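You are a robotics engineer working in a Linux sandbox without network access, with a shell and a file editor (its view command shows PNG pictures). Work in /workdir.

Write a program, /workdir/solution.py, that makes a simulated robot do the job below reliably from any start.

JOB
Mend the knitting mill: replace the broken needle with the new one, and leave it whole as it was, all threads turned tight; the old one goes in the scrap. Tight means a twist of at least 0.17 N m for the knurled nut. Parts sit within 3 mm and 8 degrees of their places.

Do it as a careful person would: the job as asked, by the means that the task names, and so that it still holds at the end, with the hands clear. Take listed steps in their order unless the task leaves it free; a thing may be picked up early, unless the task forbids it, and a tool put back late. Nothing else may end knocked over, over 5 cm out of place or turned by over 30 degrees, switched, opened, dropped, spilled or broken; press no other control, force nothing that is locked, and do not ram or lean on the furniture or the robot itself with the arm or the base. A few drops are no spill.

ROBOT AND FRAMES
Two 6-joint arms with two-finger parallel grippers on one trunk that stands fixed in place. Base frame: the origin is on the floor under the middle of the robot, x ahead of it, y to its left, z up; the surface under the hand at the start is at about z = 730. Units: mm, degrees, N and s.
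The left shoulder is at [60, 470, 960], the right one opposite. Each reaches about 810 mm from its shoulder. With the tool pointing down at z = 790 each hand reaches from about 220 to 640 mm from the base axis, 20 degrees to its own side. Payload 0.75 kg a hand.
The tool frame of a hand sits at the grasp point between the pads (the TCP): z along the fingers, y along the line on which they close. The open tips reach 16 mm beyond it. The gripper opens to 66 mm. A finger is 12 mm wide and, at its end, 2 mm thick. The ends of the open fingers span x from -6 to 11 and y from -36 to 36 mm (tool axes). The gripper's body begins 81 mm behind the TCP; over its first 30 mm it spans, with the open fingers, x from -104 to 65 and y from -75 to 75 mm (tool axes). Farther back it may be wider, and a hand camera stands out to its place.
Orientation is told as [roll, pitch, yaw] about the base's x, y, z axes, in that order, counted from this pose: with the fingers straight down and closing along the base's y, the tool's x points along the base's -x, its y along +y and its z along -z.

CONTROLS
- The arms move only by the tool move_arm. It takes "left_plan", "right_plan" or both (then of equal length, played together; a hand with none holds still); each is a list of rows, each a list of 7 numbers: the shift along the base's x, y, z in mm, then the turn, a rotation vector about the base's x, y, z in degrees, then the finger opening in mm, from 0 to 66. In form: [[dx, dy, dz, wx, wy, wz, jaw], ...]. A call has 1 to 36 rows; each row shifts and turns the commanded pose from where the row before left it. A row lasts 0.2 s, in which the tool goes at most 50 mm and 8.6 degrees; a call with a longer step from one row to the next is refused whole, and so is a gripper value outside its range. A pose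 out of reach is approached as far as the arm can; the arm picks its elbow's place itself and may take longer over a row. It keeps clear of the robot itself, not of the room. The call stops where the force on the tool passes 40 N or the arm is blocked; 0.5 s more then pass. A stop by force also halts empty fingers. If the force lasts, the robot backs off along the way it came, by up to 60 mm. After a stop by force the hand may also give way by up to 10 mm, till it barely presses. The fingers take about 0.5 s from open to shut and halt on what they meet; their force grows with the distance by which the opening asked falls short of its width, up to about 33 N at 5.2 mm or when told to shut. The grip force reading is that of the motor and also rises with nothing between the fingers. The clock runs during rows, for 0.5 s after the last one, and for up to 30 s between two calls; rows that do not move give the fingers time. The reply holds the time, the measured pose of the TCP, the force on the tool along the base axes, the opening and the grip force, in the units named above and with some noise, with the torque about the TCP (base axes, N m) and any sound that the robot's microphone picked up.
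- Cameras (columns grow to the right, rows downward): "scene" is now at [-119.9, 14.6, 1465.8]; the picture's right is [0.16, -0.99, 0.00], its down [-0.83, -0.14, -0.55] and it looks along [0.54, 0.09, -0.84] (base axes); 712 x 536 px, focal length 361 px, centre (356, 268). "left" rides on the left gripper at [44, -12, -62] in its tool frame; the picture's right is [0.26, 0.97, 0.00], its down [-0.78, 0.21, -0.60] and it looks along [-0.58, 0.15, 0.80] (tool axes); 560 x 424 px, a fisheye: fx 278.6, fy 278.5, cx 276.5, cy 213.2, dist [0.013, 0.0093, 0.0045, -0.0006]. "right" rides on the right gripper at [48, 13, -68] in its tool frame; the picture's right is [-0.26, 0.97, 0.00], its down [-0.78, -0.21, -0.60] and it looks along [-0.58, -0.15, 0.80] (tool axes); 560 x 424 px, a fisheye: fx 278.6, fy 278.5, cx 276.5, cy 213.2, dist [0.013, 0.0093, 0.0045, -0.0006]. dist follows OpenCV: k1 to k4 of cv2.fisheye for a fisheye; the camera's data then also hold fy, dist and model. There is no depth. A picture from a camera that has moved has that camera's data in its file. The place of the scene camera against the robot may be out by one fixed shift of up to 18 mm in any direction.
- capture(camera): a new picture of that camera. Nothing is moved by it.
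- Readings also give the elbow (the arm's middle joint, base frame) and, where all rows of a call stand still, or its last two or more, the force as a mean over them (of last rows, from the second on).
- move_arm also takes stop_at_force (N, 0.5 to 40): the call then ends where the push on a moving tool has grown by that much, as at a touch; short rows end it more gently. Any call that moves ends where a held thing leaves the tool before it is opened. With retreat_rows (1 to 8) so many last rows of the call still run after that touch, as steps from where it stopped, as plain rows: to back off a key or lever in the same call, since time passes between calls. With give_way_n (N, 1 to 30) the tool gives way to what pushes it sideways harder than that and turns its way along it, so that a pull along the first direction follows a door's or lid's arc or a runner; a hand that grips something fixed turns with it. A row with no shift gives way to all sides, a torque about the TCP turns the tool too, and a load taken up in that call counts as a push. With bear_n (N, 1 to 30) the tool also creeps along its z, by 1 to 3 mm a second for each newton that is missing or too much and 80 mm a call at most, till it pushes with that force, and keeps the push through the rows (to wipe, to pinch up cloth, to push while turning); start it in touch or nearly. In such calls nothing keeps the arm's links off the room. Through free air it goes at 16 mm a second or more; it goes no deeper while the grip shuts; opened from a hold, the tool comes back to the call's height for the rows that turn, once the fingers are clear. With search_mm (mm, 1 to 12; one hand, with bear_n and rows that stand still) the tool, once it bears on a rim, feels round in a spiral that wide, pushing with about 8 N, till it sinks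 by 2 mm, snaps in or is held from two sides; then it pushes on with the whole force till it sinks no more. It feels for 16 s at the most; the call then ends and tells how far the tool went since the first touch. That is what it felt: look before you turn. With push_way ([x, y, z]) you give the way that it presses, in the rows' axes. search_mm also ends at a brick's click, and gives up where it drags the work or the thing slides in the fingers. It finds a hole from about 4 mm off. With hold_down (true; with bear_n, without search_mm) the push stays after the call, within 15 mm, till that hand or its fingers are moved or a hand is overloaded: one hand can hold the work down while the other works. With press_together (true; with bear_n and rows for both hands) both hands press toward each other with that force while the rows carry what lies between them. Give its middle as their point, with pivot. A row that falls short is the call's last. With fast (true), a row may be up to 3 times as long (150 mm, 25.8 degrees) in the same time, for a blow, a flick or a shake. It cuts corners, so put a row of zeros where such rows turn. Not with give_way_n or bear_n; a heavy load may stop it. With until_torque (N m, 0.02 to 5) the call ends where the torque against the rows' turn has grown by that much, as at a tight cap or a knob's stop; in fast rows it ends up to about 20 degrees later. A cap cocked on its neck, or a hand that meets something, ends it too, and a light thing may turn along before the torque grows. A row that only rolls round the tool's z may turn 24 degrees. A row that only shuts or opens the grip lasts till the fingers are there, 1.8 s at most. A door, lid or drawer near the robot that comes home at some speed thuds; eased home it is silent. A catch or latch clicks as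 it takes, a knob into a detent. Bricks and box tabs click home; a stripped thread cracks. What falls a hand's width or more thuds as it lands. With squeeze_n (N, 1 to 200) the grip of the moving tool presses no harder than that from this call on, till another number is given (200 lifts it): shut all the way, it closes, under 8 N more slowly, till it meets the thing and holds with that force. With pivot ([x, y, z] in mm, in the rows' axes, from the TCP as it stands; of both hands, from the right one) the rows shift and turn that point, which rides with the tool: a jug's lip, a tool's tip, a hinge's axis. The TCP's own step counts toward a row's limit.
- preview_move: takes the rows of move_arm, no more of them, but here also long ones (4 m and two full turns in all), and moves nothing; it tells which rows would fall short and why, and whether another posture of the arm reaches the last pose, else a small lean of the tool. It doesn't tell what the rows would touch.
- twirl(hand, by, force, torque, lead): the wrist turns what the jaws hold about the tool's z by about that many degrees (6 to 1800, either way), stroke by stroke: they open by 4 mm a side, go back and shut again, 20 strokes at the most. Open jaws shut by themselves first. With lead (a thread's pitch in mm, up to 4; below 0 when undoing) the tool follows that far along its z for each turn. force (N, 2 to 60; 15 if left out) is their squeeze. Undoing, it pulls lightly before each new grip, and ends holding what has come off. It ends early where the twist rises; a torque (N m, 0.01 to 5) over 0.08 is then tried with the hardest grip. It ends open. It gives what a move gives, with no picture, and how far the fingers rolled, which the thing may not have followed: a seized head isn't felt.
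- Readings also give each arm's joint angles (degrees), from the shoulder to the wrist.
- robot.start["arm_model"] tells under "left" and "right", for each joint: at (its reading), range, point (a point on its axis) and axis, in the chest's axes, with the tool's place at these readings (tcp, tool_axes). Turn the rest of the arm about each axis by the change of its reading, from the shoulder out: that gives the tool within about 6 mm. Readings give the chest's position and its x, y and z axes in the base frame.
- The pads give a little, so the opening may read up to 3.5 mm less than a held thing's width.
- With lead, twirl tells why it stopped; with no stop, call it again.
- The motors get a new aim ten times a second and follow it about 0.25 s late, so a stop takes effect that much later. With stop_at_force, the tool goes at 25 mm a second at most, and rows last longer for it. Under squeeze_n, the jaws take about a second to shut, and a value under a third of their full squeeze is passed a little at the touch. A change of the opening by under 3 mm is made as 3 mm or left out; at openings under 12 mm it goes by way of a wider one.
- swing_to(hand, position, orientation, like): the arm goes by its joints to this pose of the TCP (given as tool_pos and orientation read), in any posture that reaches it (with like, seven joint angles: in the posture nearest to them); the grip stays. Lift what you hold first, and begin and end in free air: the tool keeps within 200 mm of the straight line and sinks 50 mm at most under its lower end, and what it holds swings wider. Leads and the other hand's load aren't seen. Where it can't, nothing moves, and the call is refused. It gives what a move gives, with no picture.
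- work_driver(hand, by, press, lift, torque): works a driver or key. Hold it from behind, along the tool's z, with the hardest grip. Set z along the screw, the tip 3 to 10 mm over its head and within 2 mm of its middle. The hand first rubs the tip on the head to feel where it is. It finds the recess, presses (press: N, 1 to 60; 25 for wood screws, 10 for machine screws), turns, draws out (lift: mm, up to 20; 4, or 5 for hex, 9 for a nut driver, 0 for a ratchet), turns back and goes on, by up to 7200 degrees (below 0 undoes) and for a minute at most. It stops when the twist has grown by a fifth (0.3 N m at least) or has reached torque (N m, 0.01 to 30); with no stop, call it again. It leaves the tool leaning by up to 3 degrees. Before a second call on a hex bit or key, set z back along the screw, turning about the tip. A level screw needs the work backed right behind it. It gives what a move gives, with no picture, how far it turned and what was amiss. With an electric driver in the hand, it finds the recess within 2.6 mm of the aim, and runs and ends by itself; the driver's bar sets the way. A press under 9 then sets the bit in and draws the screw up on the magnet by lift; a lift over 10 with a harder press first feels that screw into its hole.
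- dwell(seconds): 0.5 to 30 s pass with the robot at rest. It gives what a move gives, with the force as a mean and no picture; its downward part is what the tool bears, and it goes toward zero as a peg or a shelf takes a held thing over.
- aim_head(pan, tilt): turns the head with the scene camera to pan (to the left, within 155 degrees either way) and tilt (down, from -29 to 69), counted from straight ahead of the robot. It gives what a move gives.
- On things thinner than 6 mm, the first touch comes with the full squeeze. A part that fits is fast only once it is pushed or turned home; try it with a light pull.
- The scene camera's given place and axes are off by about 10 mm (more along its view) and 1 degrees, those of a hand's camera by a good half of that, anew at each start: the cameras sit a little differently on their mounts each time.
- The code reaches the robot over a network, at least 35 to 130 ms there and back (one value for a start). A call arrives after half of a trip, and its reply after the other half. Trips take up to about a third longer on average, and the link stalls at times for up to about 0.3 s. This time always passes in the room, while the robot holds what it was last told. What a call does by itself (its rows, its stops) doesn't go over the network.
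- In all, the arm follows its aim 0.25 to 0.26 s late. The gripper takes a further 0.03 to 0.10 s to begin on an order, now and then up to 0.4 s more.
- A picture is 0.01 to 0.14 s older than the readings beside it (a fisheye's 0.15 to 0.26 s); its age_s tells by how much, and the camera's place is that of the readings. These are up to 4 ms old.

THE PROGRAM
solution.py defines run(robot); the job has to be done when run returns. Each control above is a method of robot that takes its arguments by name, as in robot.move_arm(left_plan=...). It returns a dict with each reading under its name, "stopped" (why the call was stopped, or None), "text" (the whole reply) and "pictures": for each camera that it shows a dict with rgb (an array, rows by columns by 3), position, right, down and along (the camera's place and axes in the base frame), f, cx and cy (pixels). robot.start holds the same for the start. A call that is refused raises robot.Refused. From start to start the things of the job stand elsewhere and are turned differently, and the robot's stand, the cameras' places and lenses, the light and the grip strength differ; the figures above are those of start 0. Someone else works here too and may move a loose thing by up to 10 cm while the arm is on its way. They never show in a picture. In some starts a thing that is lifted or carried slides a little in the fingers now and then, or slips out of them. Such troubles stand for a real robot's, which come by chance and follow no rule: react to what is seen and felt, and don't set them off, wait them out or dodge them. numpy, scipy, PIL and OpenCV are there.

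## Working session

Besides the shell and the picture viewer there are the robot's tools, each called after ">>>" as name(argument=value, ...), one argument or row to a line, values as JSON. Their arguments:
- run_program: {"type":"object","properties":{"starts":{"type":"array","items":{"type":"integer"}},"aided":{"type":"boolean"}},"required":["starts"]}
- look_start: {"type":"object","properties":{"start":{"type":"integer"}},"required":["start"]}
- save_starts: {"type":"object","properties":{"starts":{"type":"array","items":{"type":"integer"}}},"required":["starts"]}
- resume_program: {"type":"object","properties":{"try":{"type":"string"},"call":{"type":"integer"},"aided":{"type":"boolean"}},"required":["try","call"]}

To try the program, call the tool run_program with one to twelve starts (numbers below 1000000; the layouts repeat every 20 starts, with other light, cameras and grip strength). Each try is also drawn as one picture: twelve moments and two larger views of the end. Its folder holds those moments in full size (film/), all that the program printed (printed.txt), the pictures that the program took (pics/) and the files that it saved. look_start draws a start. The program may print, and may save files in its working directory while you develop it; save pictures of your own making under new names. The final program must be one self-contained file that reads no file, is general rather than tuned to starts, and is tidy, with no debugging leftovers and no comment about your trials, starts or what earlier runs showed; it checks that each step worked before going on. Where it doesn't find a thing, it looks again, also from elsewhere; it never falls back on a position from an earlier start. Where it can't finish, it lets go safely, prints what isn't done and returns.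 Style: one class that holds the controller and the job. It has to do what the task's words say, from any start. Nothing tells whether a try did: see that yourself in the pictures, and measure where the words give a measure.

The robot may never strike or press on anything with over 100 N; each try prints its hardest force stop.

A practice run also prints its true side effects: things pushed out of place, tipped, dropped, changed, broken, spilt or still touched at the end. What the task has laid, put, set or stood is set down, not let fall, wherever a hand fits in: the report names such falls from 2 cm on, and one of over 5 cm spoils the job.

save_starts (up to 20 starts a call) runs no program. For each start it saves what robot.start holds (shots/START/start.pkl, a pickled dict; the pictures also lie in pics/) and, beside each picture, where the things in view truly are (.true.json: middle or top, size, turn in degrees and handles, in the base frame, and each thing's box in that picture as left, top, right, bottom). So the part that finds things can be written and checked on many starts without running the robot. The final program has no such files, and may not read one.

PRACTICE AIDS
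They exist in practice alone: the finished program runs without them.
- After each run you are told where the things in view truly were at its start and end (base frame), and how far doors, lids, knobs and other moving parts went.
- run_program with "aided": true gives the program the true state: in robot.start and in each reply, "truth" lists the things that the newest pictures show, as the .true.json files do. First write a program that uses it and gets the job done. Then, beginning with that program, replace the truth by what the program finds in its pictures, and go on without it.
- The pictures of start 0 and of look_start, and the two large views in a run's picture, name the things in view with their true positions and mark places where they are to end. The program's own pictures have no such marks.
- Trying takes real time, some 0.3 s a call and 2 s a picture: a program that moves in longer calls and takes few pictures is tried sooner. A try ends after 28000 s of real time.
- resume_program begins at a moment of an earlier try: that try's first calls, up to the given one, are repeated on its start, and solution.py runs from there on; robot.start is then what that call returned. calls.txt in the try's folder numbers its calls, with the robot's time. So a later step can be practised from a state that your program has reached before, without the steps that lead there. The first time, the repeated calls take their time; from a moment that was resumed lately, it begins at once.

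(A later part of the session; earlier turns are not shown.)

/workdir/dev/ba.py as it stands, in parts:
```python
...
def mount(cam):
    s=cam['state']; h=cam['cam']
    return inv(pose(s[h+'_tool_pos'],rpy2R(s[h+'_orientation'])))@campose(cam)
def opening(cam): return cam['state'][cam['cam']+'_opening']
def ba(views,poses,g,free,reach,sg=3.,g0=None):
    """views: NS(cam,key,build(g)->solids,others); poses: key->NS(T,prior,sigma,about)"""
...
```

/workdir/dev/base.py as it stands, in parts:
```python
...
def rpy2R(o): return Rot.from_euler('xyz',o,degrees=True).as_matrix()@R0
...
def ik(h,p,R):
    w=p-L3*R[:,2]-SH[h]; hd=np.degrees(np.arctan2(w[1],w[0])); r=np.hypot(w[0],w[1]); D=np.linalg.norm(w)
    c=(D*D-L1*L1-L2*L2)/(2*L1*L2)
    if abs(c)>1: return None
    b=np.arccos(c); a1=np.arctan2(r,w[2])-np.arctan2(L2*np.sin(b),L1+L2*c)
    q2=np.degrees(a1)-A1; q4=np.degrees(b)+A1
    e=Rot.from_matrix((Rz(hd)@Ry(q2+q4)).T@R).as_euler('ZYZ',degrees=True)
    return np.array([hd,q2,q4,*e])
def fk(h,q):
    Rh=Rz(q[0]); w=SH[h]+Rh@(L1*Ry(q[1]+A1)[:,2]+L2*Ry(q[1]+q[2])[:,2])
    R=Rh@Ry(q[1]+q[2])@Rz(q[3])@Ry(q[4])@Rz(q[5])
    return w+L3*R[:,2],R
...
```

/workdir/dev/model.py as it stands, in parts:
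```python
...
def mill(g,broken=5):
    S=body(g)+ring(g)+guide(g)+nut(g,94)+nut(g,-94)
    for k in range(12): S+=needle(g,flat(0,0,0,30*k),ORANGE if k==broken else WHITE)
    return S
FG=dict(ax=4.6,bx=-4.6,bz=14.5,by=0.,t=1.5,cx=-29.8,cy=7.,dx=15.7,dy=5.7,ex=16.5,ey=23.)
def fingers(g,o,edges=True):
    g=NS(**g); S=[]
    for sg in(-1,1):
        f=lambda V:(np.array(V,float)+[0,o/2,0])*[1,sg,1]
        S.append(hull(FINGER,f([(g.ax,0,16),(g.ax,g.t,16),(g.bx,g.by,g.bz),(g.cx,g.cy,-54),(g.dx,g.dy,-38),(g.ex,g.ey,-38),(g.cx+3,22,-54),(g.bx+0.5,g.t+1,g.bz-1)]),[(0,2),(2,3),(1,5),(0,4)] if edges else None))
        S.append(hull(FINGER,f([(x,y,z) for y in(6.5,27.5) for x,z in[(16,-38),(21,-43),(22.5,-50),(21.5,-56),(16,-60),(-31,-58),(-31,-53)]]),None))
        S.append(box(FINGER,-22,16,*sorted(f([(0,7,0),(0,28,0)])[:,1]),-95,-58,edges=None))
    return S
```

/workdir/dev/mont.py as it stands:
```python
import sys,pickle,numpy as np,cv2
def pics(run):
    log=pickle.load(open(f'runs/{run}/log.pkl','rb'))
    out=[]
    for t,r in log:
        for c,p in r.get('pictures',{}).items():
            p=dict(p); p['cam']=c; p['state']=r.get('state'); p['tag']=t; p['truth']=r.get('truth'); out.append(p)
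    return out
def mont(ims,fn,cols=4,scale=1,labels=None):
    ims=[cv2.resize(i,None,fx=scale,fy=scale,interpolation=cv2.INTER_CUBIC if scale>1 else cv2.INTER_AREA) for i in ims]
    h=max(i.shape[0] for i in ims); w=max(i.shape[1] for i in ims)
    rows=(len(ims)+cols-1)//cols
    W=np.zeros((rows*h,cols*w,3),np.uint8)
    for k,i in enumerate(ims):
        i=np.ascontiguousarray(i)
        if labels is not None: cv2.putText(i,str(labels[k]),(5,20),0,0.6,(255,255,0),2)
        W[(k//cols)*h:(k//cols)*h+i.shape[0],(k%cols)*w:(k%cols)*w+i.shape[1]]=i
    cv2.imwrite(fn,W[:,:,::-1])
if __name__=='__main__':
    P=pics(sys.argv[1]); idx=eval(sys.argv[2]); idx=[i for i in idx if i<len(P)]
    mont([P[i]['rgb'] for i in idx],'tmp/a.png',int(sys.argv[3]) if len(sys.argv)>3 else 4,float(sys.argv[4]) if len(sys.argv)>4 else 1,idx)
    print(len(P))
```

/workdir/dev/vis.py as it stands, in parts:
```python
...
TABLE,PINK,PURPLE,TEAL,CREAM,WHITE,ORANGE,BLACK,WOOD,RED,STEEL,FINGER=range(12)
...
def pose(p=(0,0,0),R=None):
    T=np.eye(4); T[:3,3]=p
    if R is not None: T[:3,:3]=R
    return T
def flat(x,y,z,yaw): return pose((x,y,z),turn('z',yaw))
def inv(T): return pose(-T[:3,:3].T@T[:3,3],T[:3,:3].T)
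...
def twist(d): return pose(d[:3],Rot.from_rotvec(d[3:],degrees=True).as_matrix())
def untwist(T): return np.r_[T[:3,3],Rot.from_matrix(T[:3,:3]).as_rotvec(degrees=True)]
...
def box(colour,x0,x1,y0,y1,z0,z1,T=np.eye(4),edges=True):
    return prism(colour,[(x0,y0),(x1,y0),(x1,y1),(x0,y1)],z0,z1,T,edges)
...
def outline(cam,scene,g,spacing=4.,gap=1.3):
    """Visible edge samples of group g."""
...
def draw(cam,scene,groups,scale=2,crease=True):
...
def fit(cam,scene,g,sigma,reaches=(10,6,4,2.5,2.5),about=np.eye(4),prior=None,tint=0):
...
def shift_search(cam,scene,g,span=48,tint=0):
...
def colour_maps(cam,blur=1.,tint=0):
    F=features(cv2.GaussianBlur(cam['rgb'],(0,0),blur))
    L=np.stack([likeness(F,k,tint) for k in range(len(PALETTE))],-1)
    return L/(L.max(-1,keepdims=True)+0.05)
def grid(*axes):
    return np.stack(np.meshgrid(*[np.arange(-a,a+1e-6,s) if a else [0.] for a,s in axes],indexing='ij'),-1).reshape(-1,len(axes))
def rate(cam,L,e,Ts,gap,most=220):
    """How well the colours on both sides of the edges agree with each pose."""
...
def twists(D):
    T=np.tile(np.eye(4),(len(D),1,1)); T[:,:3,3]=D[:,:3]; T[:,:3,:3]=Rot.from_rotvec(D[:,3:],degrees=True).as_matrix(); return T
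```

View /workdir/tmp/a.png

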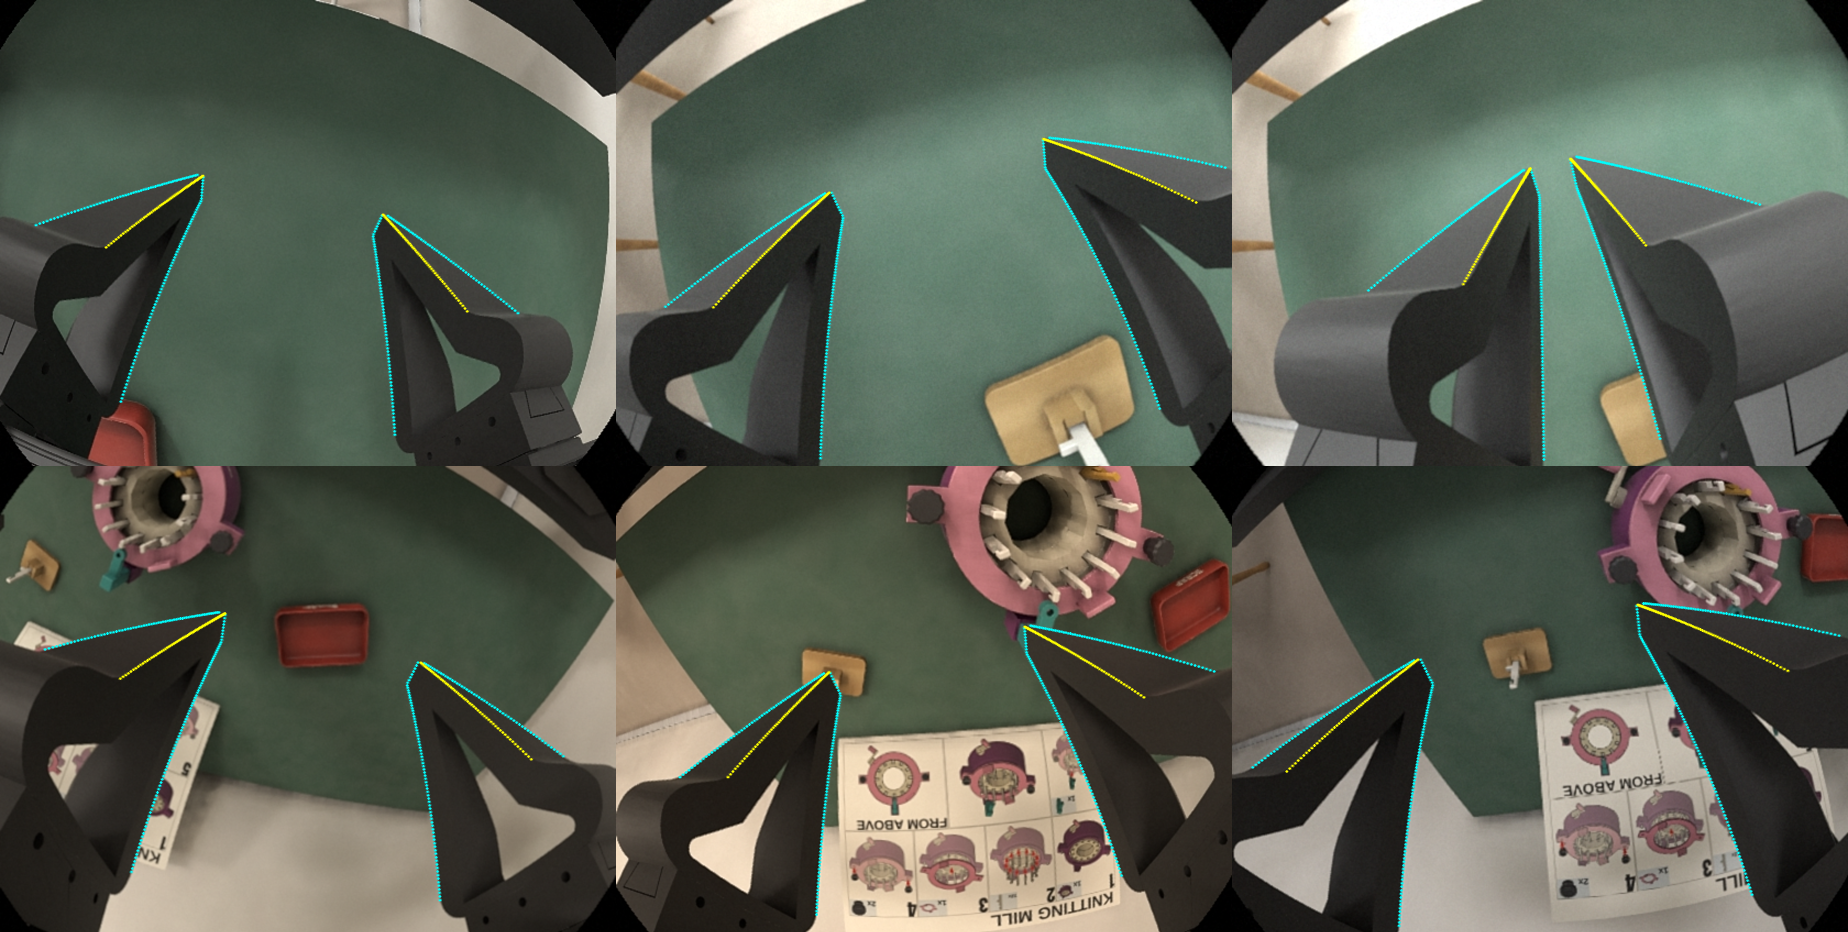

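```bash
cd /workdir; python3 - <<'EOF'
import re
s=open('dev/model.py').read()
s=s.replace("FG=dict(ax=4.6,bx=-4.6,bz=14.5,by=0.,t=1.5,cx=-29.8,cy=7.,dx=15.7,dy=5.7,ex=16.5,ey=23.)","FG={'ax': 4.6, 'bx': -5.25, 'bz': 15.79, 'by': -0.08, 't': 1.84, 'cx': -30.7, 'cy': 7.06, 'dx': 14.61, 'dy': 6.28, 'ex': 15.1, 'ey': 26.03}")
s=s.replace("(np.array(V,float)+[0,o/2,0])","(np.array(V,float)+[3.8,o/2,0])").replace("box(FINGER,-22,16,","box(FINGER,-18,20,")
open('dev/model.py','w').write(s)
EOF
cat >> dev/ba.py <<'EOF'
def handeye(cams):
    cam=cams[0]; X=mount(cam); T=inv(X); L=colour_maps(cam)
    for gr,gap in ((grid((12,1.5),(12,1.5),(27,3)),5),(grid((2,.5),(2,.5),(4,1)),2.5)):
        e=outline(cam,[(fingers(FG,opening(cam)),T)],0); Ts=twists(np.c_[gr,0*gr])@T; s=rate(cam,L,e,Ts,gap); T=Ts[s.argmax()]
    poses={0:NS(T=T,prior=inv(X),sigma=[4,4,8,.5,.5,.5],about=X)}
    for r in(6,4,2.5,2.5): ba([NS(cam=c,key=0,build=lambda g,o=opening(c):fingers(g,o),others=[]) for c in cams],poses,dict(FG),[],r)
    return inv(poses[0].T)
def read(cam):
    s=cam['state']; h=cam['cam']
    return pose(s[h+'_tool_pos'],rpy2R(s[h+'_orientation']))
EOF
cat > dev/t5.py <<'EOF'
from ba import *
P=pics('004_start0'); M=flat(315.4,18.6,730,-5)
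X={'left':handeye(P[:6]),'right':handeye(P[6:12])}
views=[]; poses={}; g=dict(G); S=mill(g)
P3=pics('003_start0')
for k,cam in enumerate(P[12:50]+P3[5:14]):
    Xh=X[cam['cam']]; T0=inv(read(cam)@Xh)@M; oth=[(fingers(FG,opening(cam),False),inv(Xh))]
    T=shift_search(cam,[(S,T0)]+oth,0)
    A=pose((0,0,90))
    f=fit(cam,[(S,T)]+oth,0,[20,20,20,4,4,4],(14,10,8,6,4,3),A,T0)
    print(k,cam['cam'],untwist(inv(T0@A)@f.T@A),f.n,round(f.share,2))
    views.append(NS(cam=cam,key=k,build=mill,others=oth)); poses[k]=NS(T=f.T,prior=T0,sigma=[20,20,20,4,4,4],about=A)
pickle.dump((X,[(v.cam,v.key,v.others) for v in views],poses),open('tmp/mill.pkl','wb'))
mont([draw(v.cam,[(S,poses[v.key].T)]+v.others,[0],1.6) for v in [views[i] for i in (1,10,22,33)]],'tmp/a.png',2)
EOF
time python3 dev/t5.py
```

```text
reach 6 n 1821 median 0.233
reach 4 n 1799 median 0.193
reach 2.5 n 1698 median 0.159
reach 2.5 n 1690 median 0.159
reach 6 n 2304 median 0.288
reach 4 n 2252 median 0.245
reach 2.5 n 2124 median 0.217
reach 2.5 n 2103 median 0.215
0 left [-12.68  -6.87   0.41  -2.9    3.07   2.02] 647 0.55
1 left [-8.51 -4.82  2.43 -3.16  2.84  2.48] 737 0.51
2 left [-7.98  0.46 -2.93 -2.57  3.51  3.08] 529 0.47
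3 left [-9.64 -6.69  3.96 -3.6   2.95  2.32] 628 0.51
4 left [-7.32 -4.48  3.48 -3.54  2.85  2.6 ] 707 0.52
5 left [-3.31 -2.27  3.85 -3.41  2.68  3.52] 624 0.46
6 left [-9.15 -9.25  6.35 -3.98  2.83  1.75] 508 0.44
7 left [-6.91 -5.59  4.13 -3.87  3.26  2.08] 584 0.41
8 left [-2.03 -6.79  9.32 -4.14  2.23  2.76] 548 0.42
9 left [-9.4  -9.58  6.13 -4.    3.12  1.2 ] 490 0.45
10 left [-6.35 -5.32  3.15 -3.6   2.83  2.27] 574 0.4
11 left [-5.8  -7.24  8.05 -3.75  2.85  1.46] 469 0.36
12 left [-9.59 -6.82  4.19 -3.59  2.9   2.24] 620 0.52
13 left [-7.29 -4.87  3.73 -3.67  2.85  2.5 ] 649 0.49
14 left [-3.33 -2.27  4.35 -3.36  2.75  3.59] 632 0.46
15 left [-12.55  -7.35   0.29  -2.96   3.62   1.32] 627 0.52
16 left [-7.81 -4.54  2.16 -3.01  3.47  2.37] 690 0.48
17 left [-10.15  -3.02  -4.42  -2.84   3.8    1.46] 593 0.45
18 left [-10.97  -8.08   1.71  -3.34   3.56   0.83] 604 0.47
19 left [-6.61 -4.66  3.06 -3.44  3.62  2.42] 674 0.41
20 right [ 1.74  3.17  0.91 -0.1  -2.18  1.96] 574 0.52
21 right [ 0.4   2.95  0.16 -0.16 -2.08  2.24] 682 0.44
22 right [-1.07  6.45  2.86  0.31 -1.92  2.54] 588 0.43
23 right [ 1.51  2.51  0.38 -0.22 -1.86  2.05] 558 0.46
24 right [ 0.24  2.18 -0.32  0.03 -2.09  2.22] 676 0.47
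25 right [-2.64  4.09  0.23  0.05 -1.77  2.6 ] 669 0.43
26 right [ 2.54  1.24 -1.46 -0.05 -1.9   2.04] 568 0.44
27 right [ 0.78  1.94 -0.98  0.18 -1.74  2.25] 704 0.46
28 right [-1.42  0.12 -2.78 -0.47 -1.85  2.76] 572 0.41
29 right [ 2.34  1.13 -1.86 -0.05 -1.58  1.49] 539 0.46
30 right [ 0.27  2.42 -0.87  0.09 -1.48  2.11] 659 0.4
31 right [ 1.49  1.84  0.13 -0.08 -2.08  2.14] 558 0.46
32 right [ 0.16  1.96  0.02  0.12 -2.12  2.15] 653 0.46
33 right [-2.46  3.82  0.17  0.03 -1.9   2.59] 654 0.42
34 right [ 1.83  3.02  0.61 -0.28 -1.82  1.57] 653 0.53
35 right [-0.3   3.34  0.01 -0.3  -1.94  2.19] 671 0.43
36 right [ 0.71  2.96 -0.14 -0.35 -1.67  1.83] 713 0.44
37 right [-10.22  -6.4   -9.71  -0.15  -1.49   2.67] 247 0.57
38 left [-13.61  -6.43  -1.12  -2.76   3.16   2.03] 612 0.52
39 left [-8.97 -3.28  0.07 -2.82  3.06  2.66] 681 0.48
40 left [-7.78  2.37 -4.45 -2.53  3.6   3.13] 513 0.44
41 left [-3.24 -6.28 10.01 -4.03  2.85  1.12] 516 0.38
42 left [-8.62 -4.87  2.52 -3.45  2.84  2.71] 561 0.47
43 left [-5.47 -2.06  2.26 -3.44  2.52  3.01] 617 0.44
44 left [-1.06  1.83  1.84 -2.93  2.92  3.53] 597 0.47
45 left [  2.2  -10.36  12.79  -5.28   1.79   0.92] 646 0.47
46 left [-0.95 -3.28  7.01 -3.8   2.84  3.72] 564 0.44
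real	0m43.886s
user	0m42.225s
sys	0m1.230s
```

View /workdir/tmp/a.png

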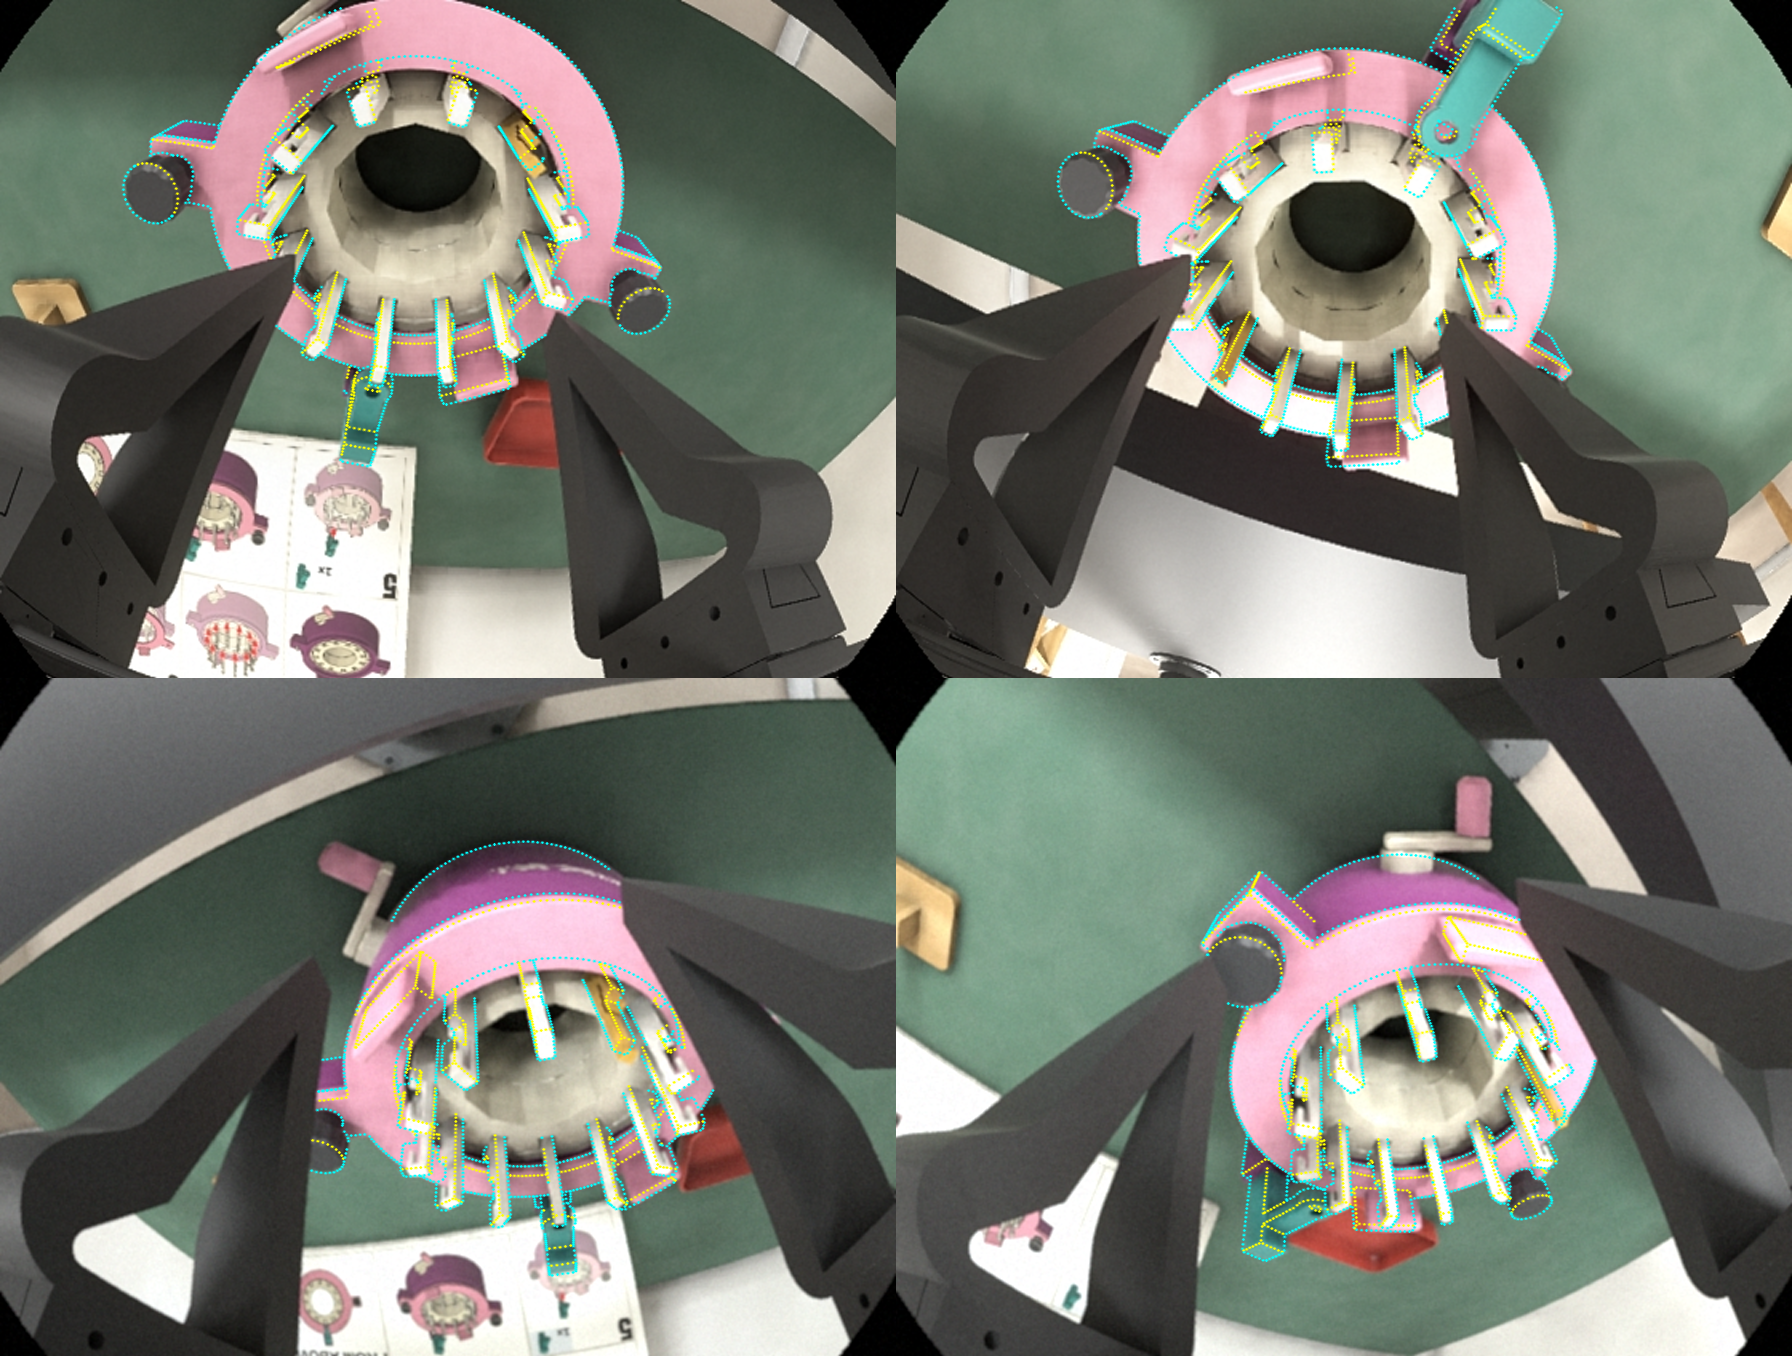

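```bash
cd /workdir; cat > dev/t6.py <<'EOF'
from ba import *
X,vs,poses=pickle.load(open('tmp/mill.pkl','rb'))
views=[NS(cam=c,key=k,build=mill,others=o) for c,k,o in vs if k not in(37,12,13,14,34,35,36,3,4,31,32,38,39)]
poses={v.key:poses[v.key] for v in views}
g=dict(G,ri=57,taba=40,tabw=13,tabr0=72,tabr1=77,nhk=54,nbr=122)
free=[k for k in g if k not in('ro','zr1','rc0','rc1','zc','nb0','nb1','n3')]
for r in (6,4,3,2.5,2.5): s=ba(views,poses,g,free,r)
print(g); print(s)
pickle.dump((g,poses),open('tmp/mill2.pkl','wb'))
P=pics('004_start0'); P3=pics('003_start0')
ims=[P[54]['rgb'][130:350,250:430],P[50]['rgb'][100:320,220:400],P3[48]['rgb'][210:424,230:410],P3[44]['rgb'][210:424,160:340],P3[47]['rgb'][100:320,220:400],P[55]['rgb'][0:220,210:390]]
mont([i[::-1,::-1] for i in ims],'tmp/a.png',3,3.4)
EOF
time python3 dev/t6.py
```

```text
reach 6 n 29259 median 0.357
reach 4 n 28977 median 0.293
reach 3 n 28527 median 0.268
reach 2.5 n 28450 median 0.253
reach 2.5 n 28479 median 0.252
{'rb': 79.97, 'zb0': 9.34, 'zr0': 84.74, 'zr1': 90, 'ri': 56.39, 'ro': 80, 'lugw': 13.03, 'luge': 105.94, 'lugz': 63.96, 'taba': 40.03, 'tabr0': 71.47, 'tabr1': 76.68, 'tabw': 13.51, 'tabz': 111.65, 'rc0': 33, 'rc1': 57, 'zc': 76, 'n0': 46.07, 'n1': 49.32, 'n2': 54.13, 'n3': 61.5, 'nt': 2.41, 'nsh': 102.42, 'nh': 113.93, 'nb0': 76, 'nb1': 82, 'nhk': 53.62, 'nbr': 122.68, 'g0': 90.21, 'g1': 105.35, 'gw': 7.48, 'gz': 126.0, 'gaz0': 111.02, 'gaz1': 118.2, 'gaw': 5.71, 'ger': 6.86, 'gex': 64.03, 'sk0': 87.31, 'sk1': 108.98, 'skw': 10.64, 'skz0': 57.95, 'skz1': 84.24, 'nutr': 11.56, 'nutz': 101.49, 'nutn': 7.53, 'nutt': 109.3}
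{'rb': 0.04, 'zb0': 0.68, 'zr0': 0.08, 'ri': 0.02, 'lugw': 0.03, 'luge': 0.07, 'lugz': 0.28, 'taba': 0.03, 'tabr0': 0.05, 'tabr1': 0.05, 'tabw': 0.04, 'tabz': 0.08, 'n0': 0.02, 'n1': 0.03, 'n2': 0.03, 'nt': 0.01, 'nsh': 0.07, 'nh': 0.1, 'nhk': 0.03, 'nbr': 0.15, 'g0': 0.09, 'g1': 0.09, 'gw': 0.05, 'gz': 0.11, 'gaz0': 0.15, 'gaz1': 0.09, 'gaw': 0.05, 'ger': 0.06, 'gex': 0.09, 'sk0': 0.31, 'sk1': 0.34, 'skw': 0.26, 'skz0': 2.58, 'skz1': 0.71, 'nutr': 0.03, 'nutz': 0.16, 'nutn': 0.06, 'nutt': 0.07}
real	3m40.936s
user	3m38.888s
sys	0m0.986s
```

View /workdir/tmp/a.png

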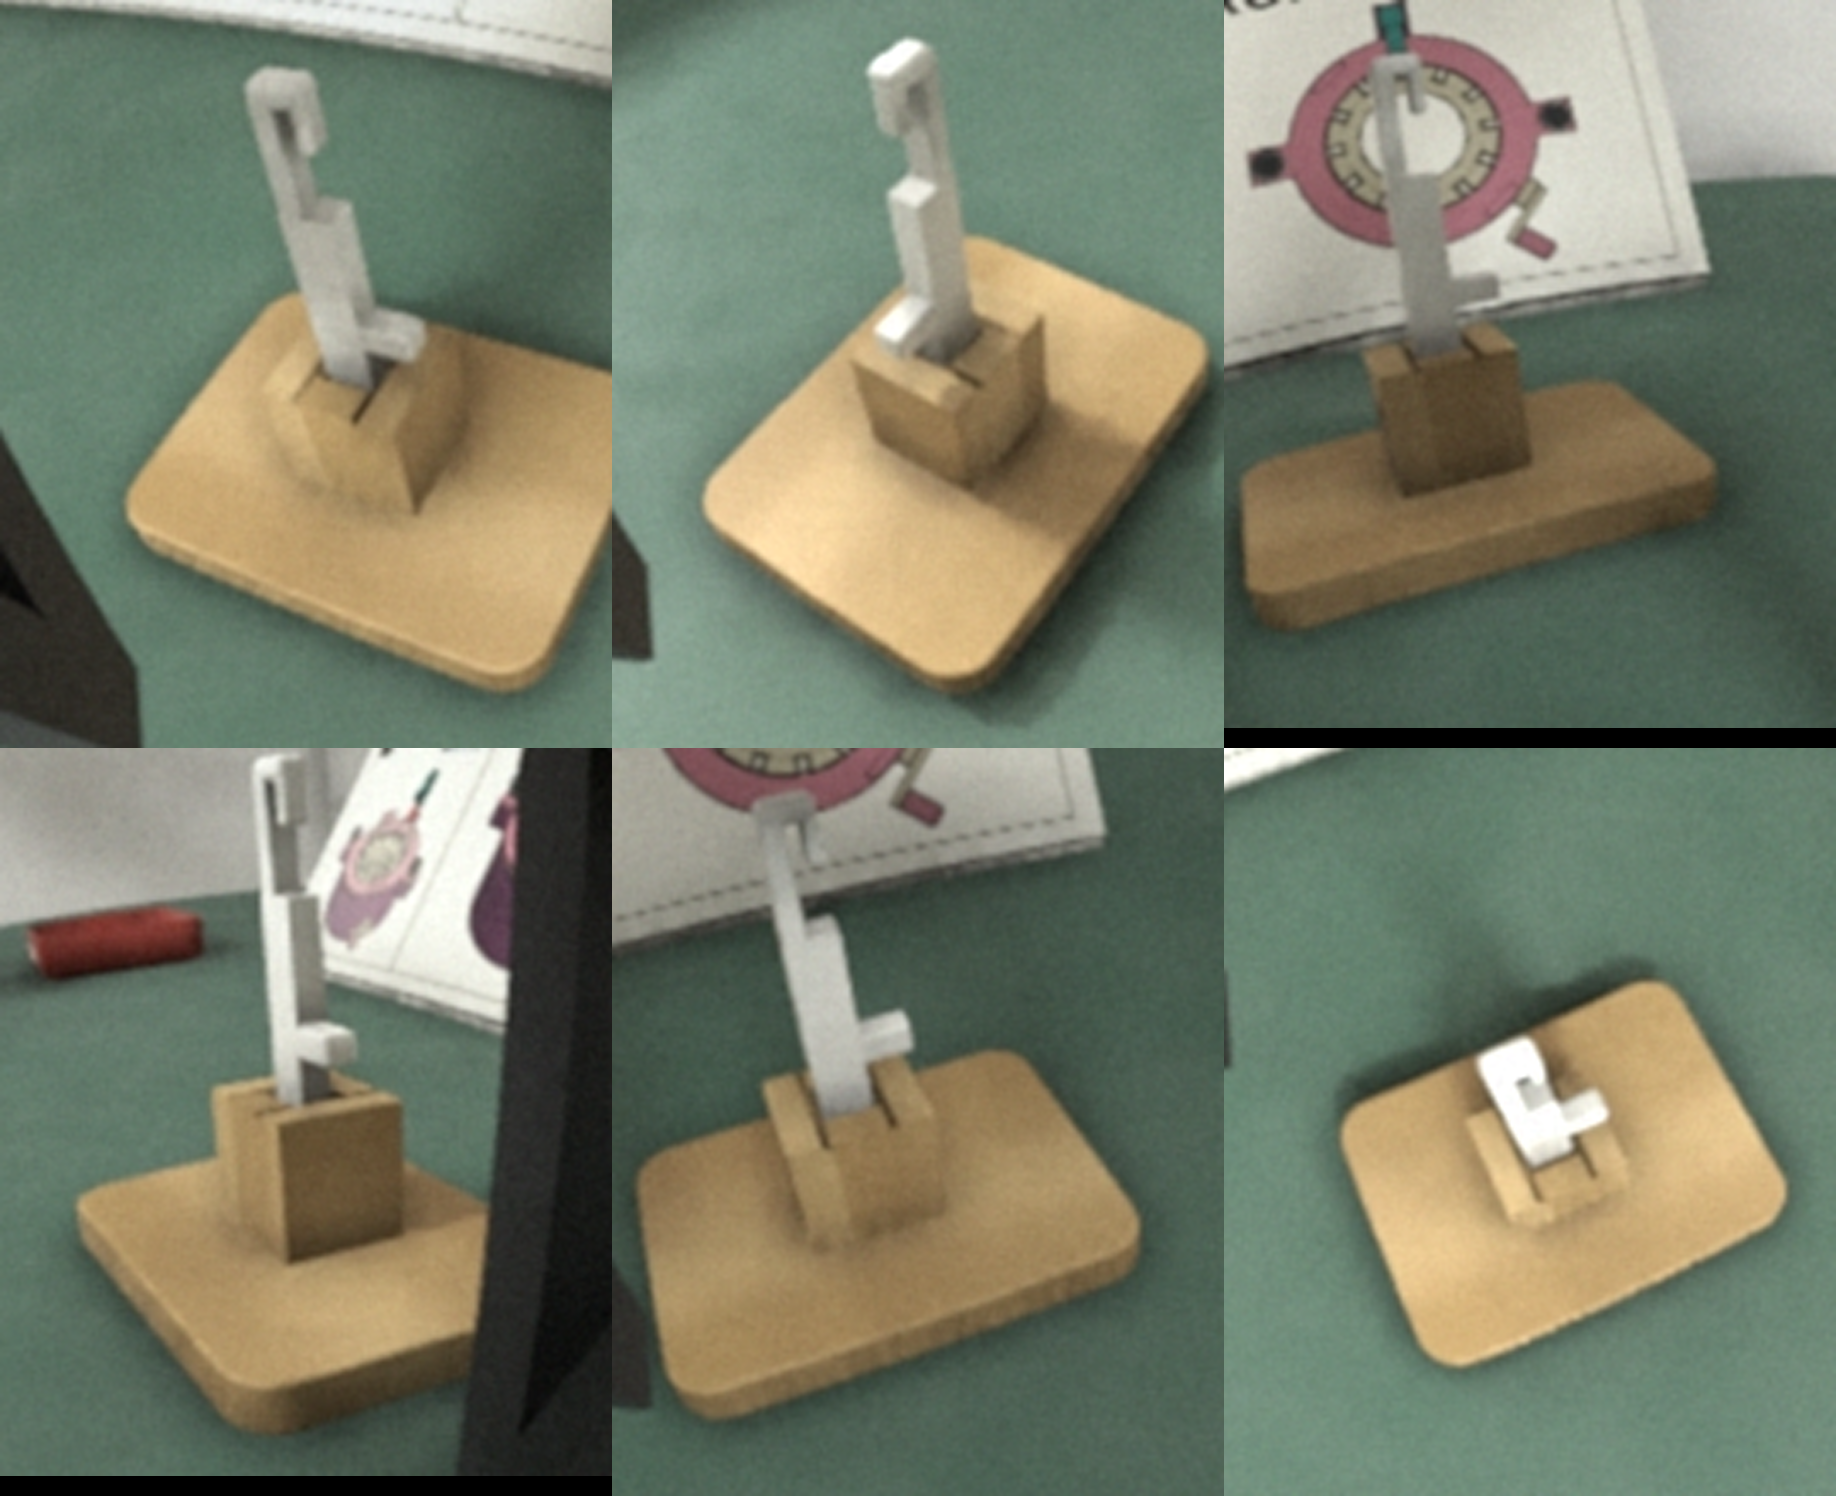

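```bash
cd /workdir; cat > dev/t7.py <<'EOF'
from ba import *
from base import ik,fk
from scipy.optimize import least_squares
X,vs,_=pickle.load(open('tmp/mill.pkl','rb')); g,poses=pickle.load(open('tmp/mill2.pkl','rb'))
M=flat(315.4,18.6,730,-5)
for c,k,o in vs:
    if k not in poses: continue
    h=c['cam']; Tt=M@inv(poses[k].T)@inv(X[h]); Tr=read(c)
    q=ik(h,Tr[:3,3],Tr[:3,:3]); qt=ik(h,Tt[:3,3],Tt[:3,:3])
    print(k,h,q.round(0),'dq',qt-q,'dp',Tt[:3,3]-Tr[:3,3],'dR',Rot.from_matrix(Tt[:3,:3]@Tr[:3,:3].T).as_rotvec(degrees=True))
for h in X:
    V=[(M@inv(poses[k].T)@inv(X[h]),read(c)) for c,k,o in vs if k in poses and c['cam']==h]
    def res(x,mode):
        r=[x[6:9]/[1,1,.5],x[9:15]/[2,2,2,.5,.5,.5]]
        for Tt,Tr in V:
            q=ik(h,Tr[:3,3],Tr[:3,:3]); d=x[:6].copy()
            if mode:
                rw=np.hypot(*(Tr[:3,3]-[60,470*(1 if h=='left' else -1),0])[:2])/500
                d[1]+=x[15]*rw; d[2]+=x[16]*np.sin(np.radians(q[1]+q[2]))
            p,R=fk(h,q+d); r.append(untwist(inv(flat(x[6],x[7],0,0)@M@flat(0,0,0,x[8])@inv(M)@Tt)@pose(p,R)@twist(x[9:15]))*[1,1,1,3,3,3])
        return np.concatenate(r)
    for mode in (0,1):
        s=least_squares(res,np.zeros(17),args=(mode,)); print(h,s.x,(s.fun[9:].reshape(-1,6)/[1,1,1,3,3,3]).std(0))
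EOF
python3 dev/t7.py
```

```text
0 left [-64.  29.  68.   0.  82. -64.] dq [-1.4   1.14 -1.34  4.67  1.16 -0.05] dp [ 4.34  0.17 -2.23] dR [ 2.83 -3.8  -1.91]
1 left [-61.  34.  70.   0.  75. -62.] dq [-1.4   1.14 -1.37  4.67  1.18 -0.06] dp [ 3.64  0.15 -2.58] dR [ 2.96 -3.58 -2.43]
2 left [-70.  30.  82.   0.  70. -70.] dq [-1.27  0.94 -0.94  4.59  0.98 -0.02] dp [ 4.57  0.79 -2.61] dR [ 2.35 -3.71 -2.9 ]
5 left [-60.  21.  96.  -1.  65.  -0.] dq [-1.34  1.12 -1.24  4.72  1.28 -0.11] dp [ 5.13  1.11 -2.2 ] dR [ 3.06 -3.14 -3.34]
6 left [-56.  31.  66.  -1.  85.  64.] dq [-1.55  1.57 -2.08  4.74  1.73 -0.24] dp [ 3.74 -0.34 -2.57] dR [ 3.6 -3.3 -1.8]
7 left [-59.  36.  68.  -1.  78.  61.] dq [-1.47  1.52 -2.05  4.75  1.82 -0.25] dp [ 3.54 -0.02 -2.8 ] dR [ 3.45 -3.36 -2.25]
8 left [-51.  31.  80.  -1.  73.  70.] dq [-1.62  1.28 -1.73  4.97  1.59 -0.45] dp [ 3.81  0.33 -1.84] dR [ 3.81 -2.99 -2.86]
9 left [-56.  39.  52.  -0.  91. 113.] dq [-1.6   1.61 -2.26  4.89  1.76 -0.3 ] dp [ 2.81 -0.3  -2.54] dR [ 3.59 -3.51 -1.29]
10 left [-59.  39.  63.  -0.  80. 111.] dq [-1.57  1.3  -1.64  4.97  1.43 -0.31] dp [ 3.12  0.36 -2.86] dR [ 3.38 -3.68 -2.29]
11 left [-52.  46.  49.  -0.  87. 118.] dq [-1.69  1.7  -2.61  5.06  1.99 -0.51] dp [ 2.09 -0.54 -2.13] dR [ 3.92 -3.39 -1.53]
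15 left [ -65.   38.   53.    1.   89. -115.] dq [-1.45  1.29 -1.61  4.76  1.28 -0.05] dp [ 3.36 -0.03 -2.58] dR [ 2.84 -3.93 -1.42]
16 left [ -62.   38.   65.    1.   78. -112.] dq [-1.46  1.06 -1.24  4.81  1.03 -0.2 ] dp [ 3.48  0.22 -2.41] dR [ 2.89 -3.79 -2.34]
17 left [ -70.   46.   49.    1.   85. -120.] dq [-1.41  1.16 -1.5   4.75  1.28 -0.08] dp [ 2.84  0.45 -2.51] dR [ 2.48 -4.14 -1.68]
18 left [ -62.   47.   38.    1.   97. -162.] dq [-1.54  1.74 -2.54  4.9   1.78 -0.17] dp [ 2.29 -0.17 -2.6 ] dR [ 3.06 -3.91 -0.75]
19 left [ -61.   41.   61.    1.   81. -161.] dq [-1.57  1.16 -1.4   5.02  1.17 -0.32] dp [ 3.24  0.21 -2.42] dR [ 3.13 -3.93 -2.28]
20 right [66. 38. 53. -0. 89. 66.] dq [-0.95  0.04 -0.12  1.8   0.54  0.92] dp [ 1.76 -2.39  0.27] dR [ 0.3   1.83 -1.89]
21 right [64. 43. 55. -0. 82. 64.] dq [-0.89 -0.1   0.14  1.74  0.44  1.11] dp [ 1.33 -2.9   0.29] dR [ 0.34  1.77 -2.23]
22 right [72. 38. 68. -0. 76. 72.] dq [-0.99 -0.02  0.03  1.87  0.56  0.9 ] dp [ 1.71 -2.72  0.18] dR [ 0.04  1.86 -2.4 ]
23 right [63. 34. 63.  1. 85.  3.] dq [-0.96 -0.18  0.32  1.93  0.25  0.87] dp [ 0.71 -2.64  0.14] dR [ 0.5   1.86 -2.07]
24 right [63. 41. 58.  1. 81.  3.] dq [-1.   -0.03 -0.04  1.97  0.59  0.95] dp [ 1.43 -2.72  0.7 ] dR [ 0.42  1.96 -2.25]
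25 right [63. 27. 86.  1. 69.  3.] dq [-0.93 -0.06  0.01  1.81  0.67  1.11] dp [ 0.34 -2.62  0.67] dR [ 0.19  1.75 -2.72]
26 right [ 59.  39.  53.   1.  90. -62.] dq [-0.94  0.27 -0.55  1.91  1.03  0.94] dp [ 0.9  -2.38  0.63] dR [ 0.32  2.02 -1.88]
27 right [ 61.  44.  53.   1.  84. -59.] dq [-0.98  0.14 -0.34  1.88  0.87  0.89] dp [ 1.69 -2.83  0.65] dR [ 0.3   1.96 -2.06]
28 right [ 54.  37.  68.   1.  77. -67.] dq [-0.88 -0.04 -0.07  1.76  0.72  1.11] dp [ 0.25 -2.61  1.08] dR [ 0.47  1.7  -2.44]
29 right [  58.   54.   23.    1.  105. -111.] dq [-0.91  0.37 -0.8   1.79  1.01  1.01] dp [ 1.63 -2.98  0.64] dR [ 0.4   1.76 -1.5 ]
30 right [  61.   49.   47.    1.   88. -109.] dq [-0.92 -0.   -0.03  1.73  0.64  1.  ] dp [ 1.49 -3.12  0.5 ] dR [ 0.26  1.75 -2.09]
33 right [62. 27. 86.  1. 69.  2.] dq [-0.94  0.01 -0.09  1.88  0.74  1.03] dp [ 0.33 -2.35  0.65] dR [ 0.2   1.82 -2.67]
40 left [-72.  29.  84.   1.  68. -73.] dq [-1.28  0.96 -0.96  4.58  1.01  0.03] dp [ 4.5   0.5  -2.54] dR [ 2.21 -3.75 -3.06]
41 left [-50.  60.  27. -24. 111. -55.] dq [-1.54  3.27 -5.83  4.32  3.3  -1.47] dp [ 0.1   0.44 -7.99] dR [ 3.88 -3.11 -1.13]
42 left [-62.  24.  83.  -1.  75. -17.] dq [-1.36  1.18 -1.33  4.62  1.29 -0.03] dp [ 4.94  0.72 -2.42] dR [ 3.04 -3.44 -2.62]
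43 left [-62.  29.  84.  -1.  67. -17.] dq [-1.32  1.14 -1.37  4.61  1.35 -0.07] dp [ 4.07  0.53 -2.55] dR [ 2.97 -3.26 -3.01]
44 left [-64.  21. 102.  -1.  59. -18.] dq [-1.32  1.01 -1.02  4.76  1.1  -0.17] dp [ 4.85  1.11 -2.42] dR [ 2.71 -3.17 -3.71]
45 left [-58.  67.  16.  -7. 120. -16.] dq [-1.5   1.96 -0.94  4.6   2.04 -0.6 ] dp [ -3.39   6.55 -12.28] dR [ 5.16 -2.55 -0.64]
46 left [-56.  20.  97.  -5.  60.  36.] dq [-1.52  1.21 -1.36  4.92  1.36 -0.41] dp [ 3.47  0.84 -3.31] dR [ 3.4  -2.94 -3.43]
left [-1.52  1.2  -1.33  4.8   1.25 -0.83 -0.37  0.17  0.54  0.06 -0.15 -0.31  0.12  0.18  0.    0.    0.  ] [0.61 0.73 2.03 0.12 0.39 0.09]
left [-1.51  1.27 -0.21  4.79  1.34 -0.83 -0.17 -0.19  0.55 -0.02 -0.16 -0.38  0.12  0.16  0.    0.06 -1.38] [0.54 0.72 1.99 0.12 0.41 0.09]
right [-0.93 -0.07  0.19  1.81  0.45  0.97 -0.12 -0.25  0.02 -0.08  0.06 -0.59 -0.08  0.    0.    0.    0.  ] [0.19 0.16 0.21 0.06 0.07 0.06]
right [-0.93 -0.19  0.55  1.81  0.47  0.98 -0.11 -0.23  0.01 -0.08  0.06 -0.49 -0.08  0.   -0.    0.12 -0.4 ] [0.19 0.16 0.22 0.07 0.07 0.06]
```

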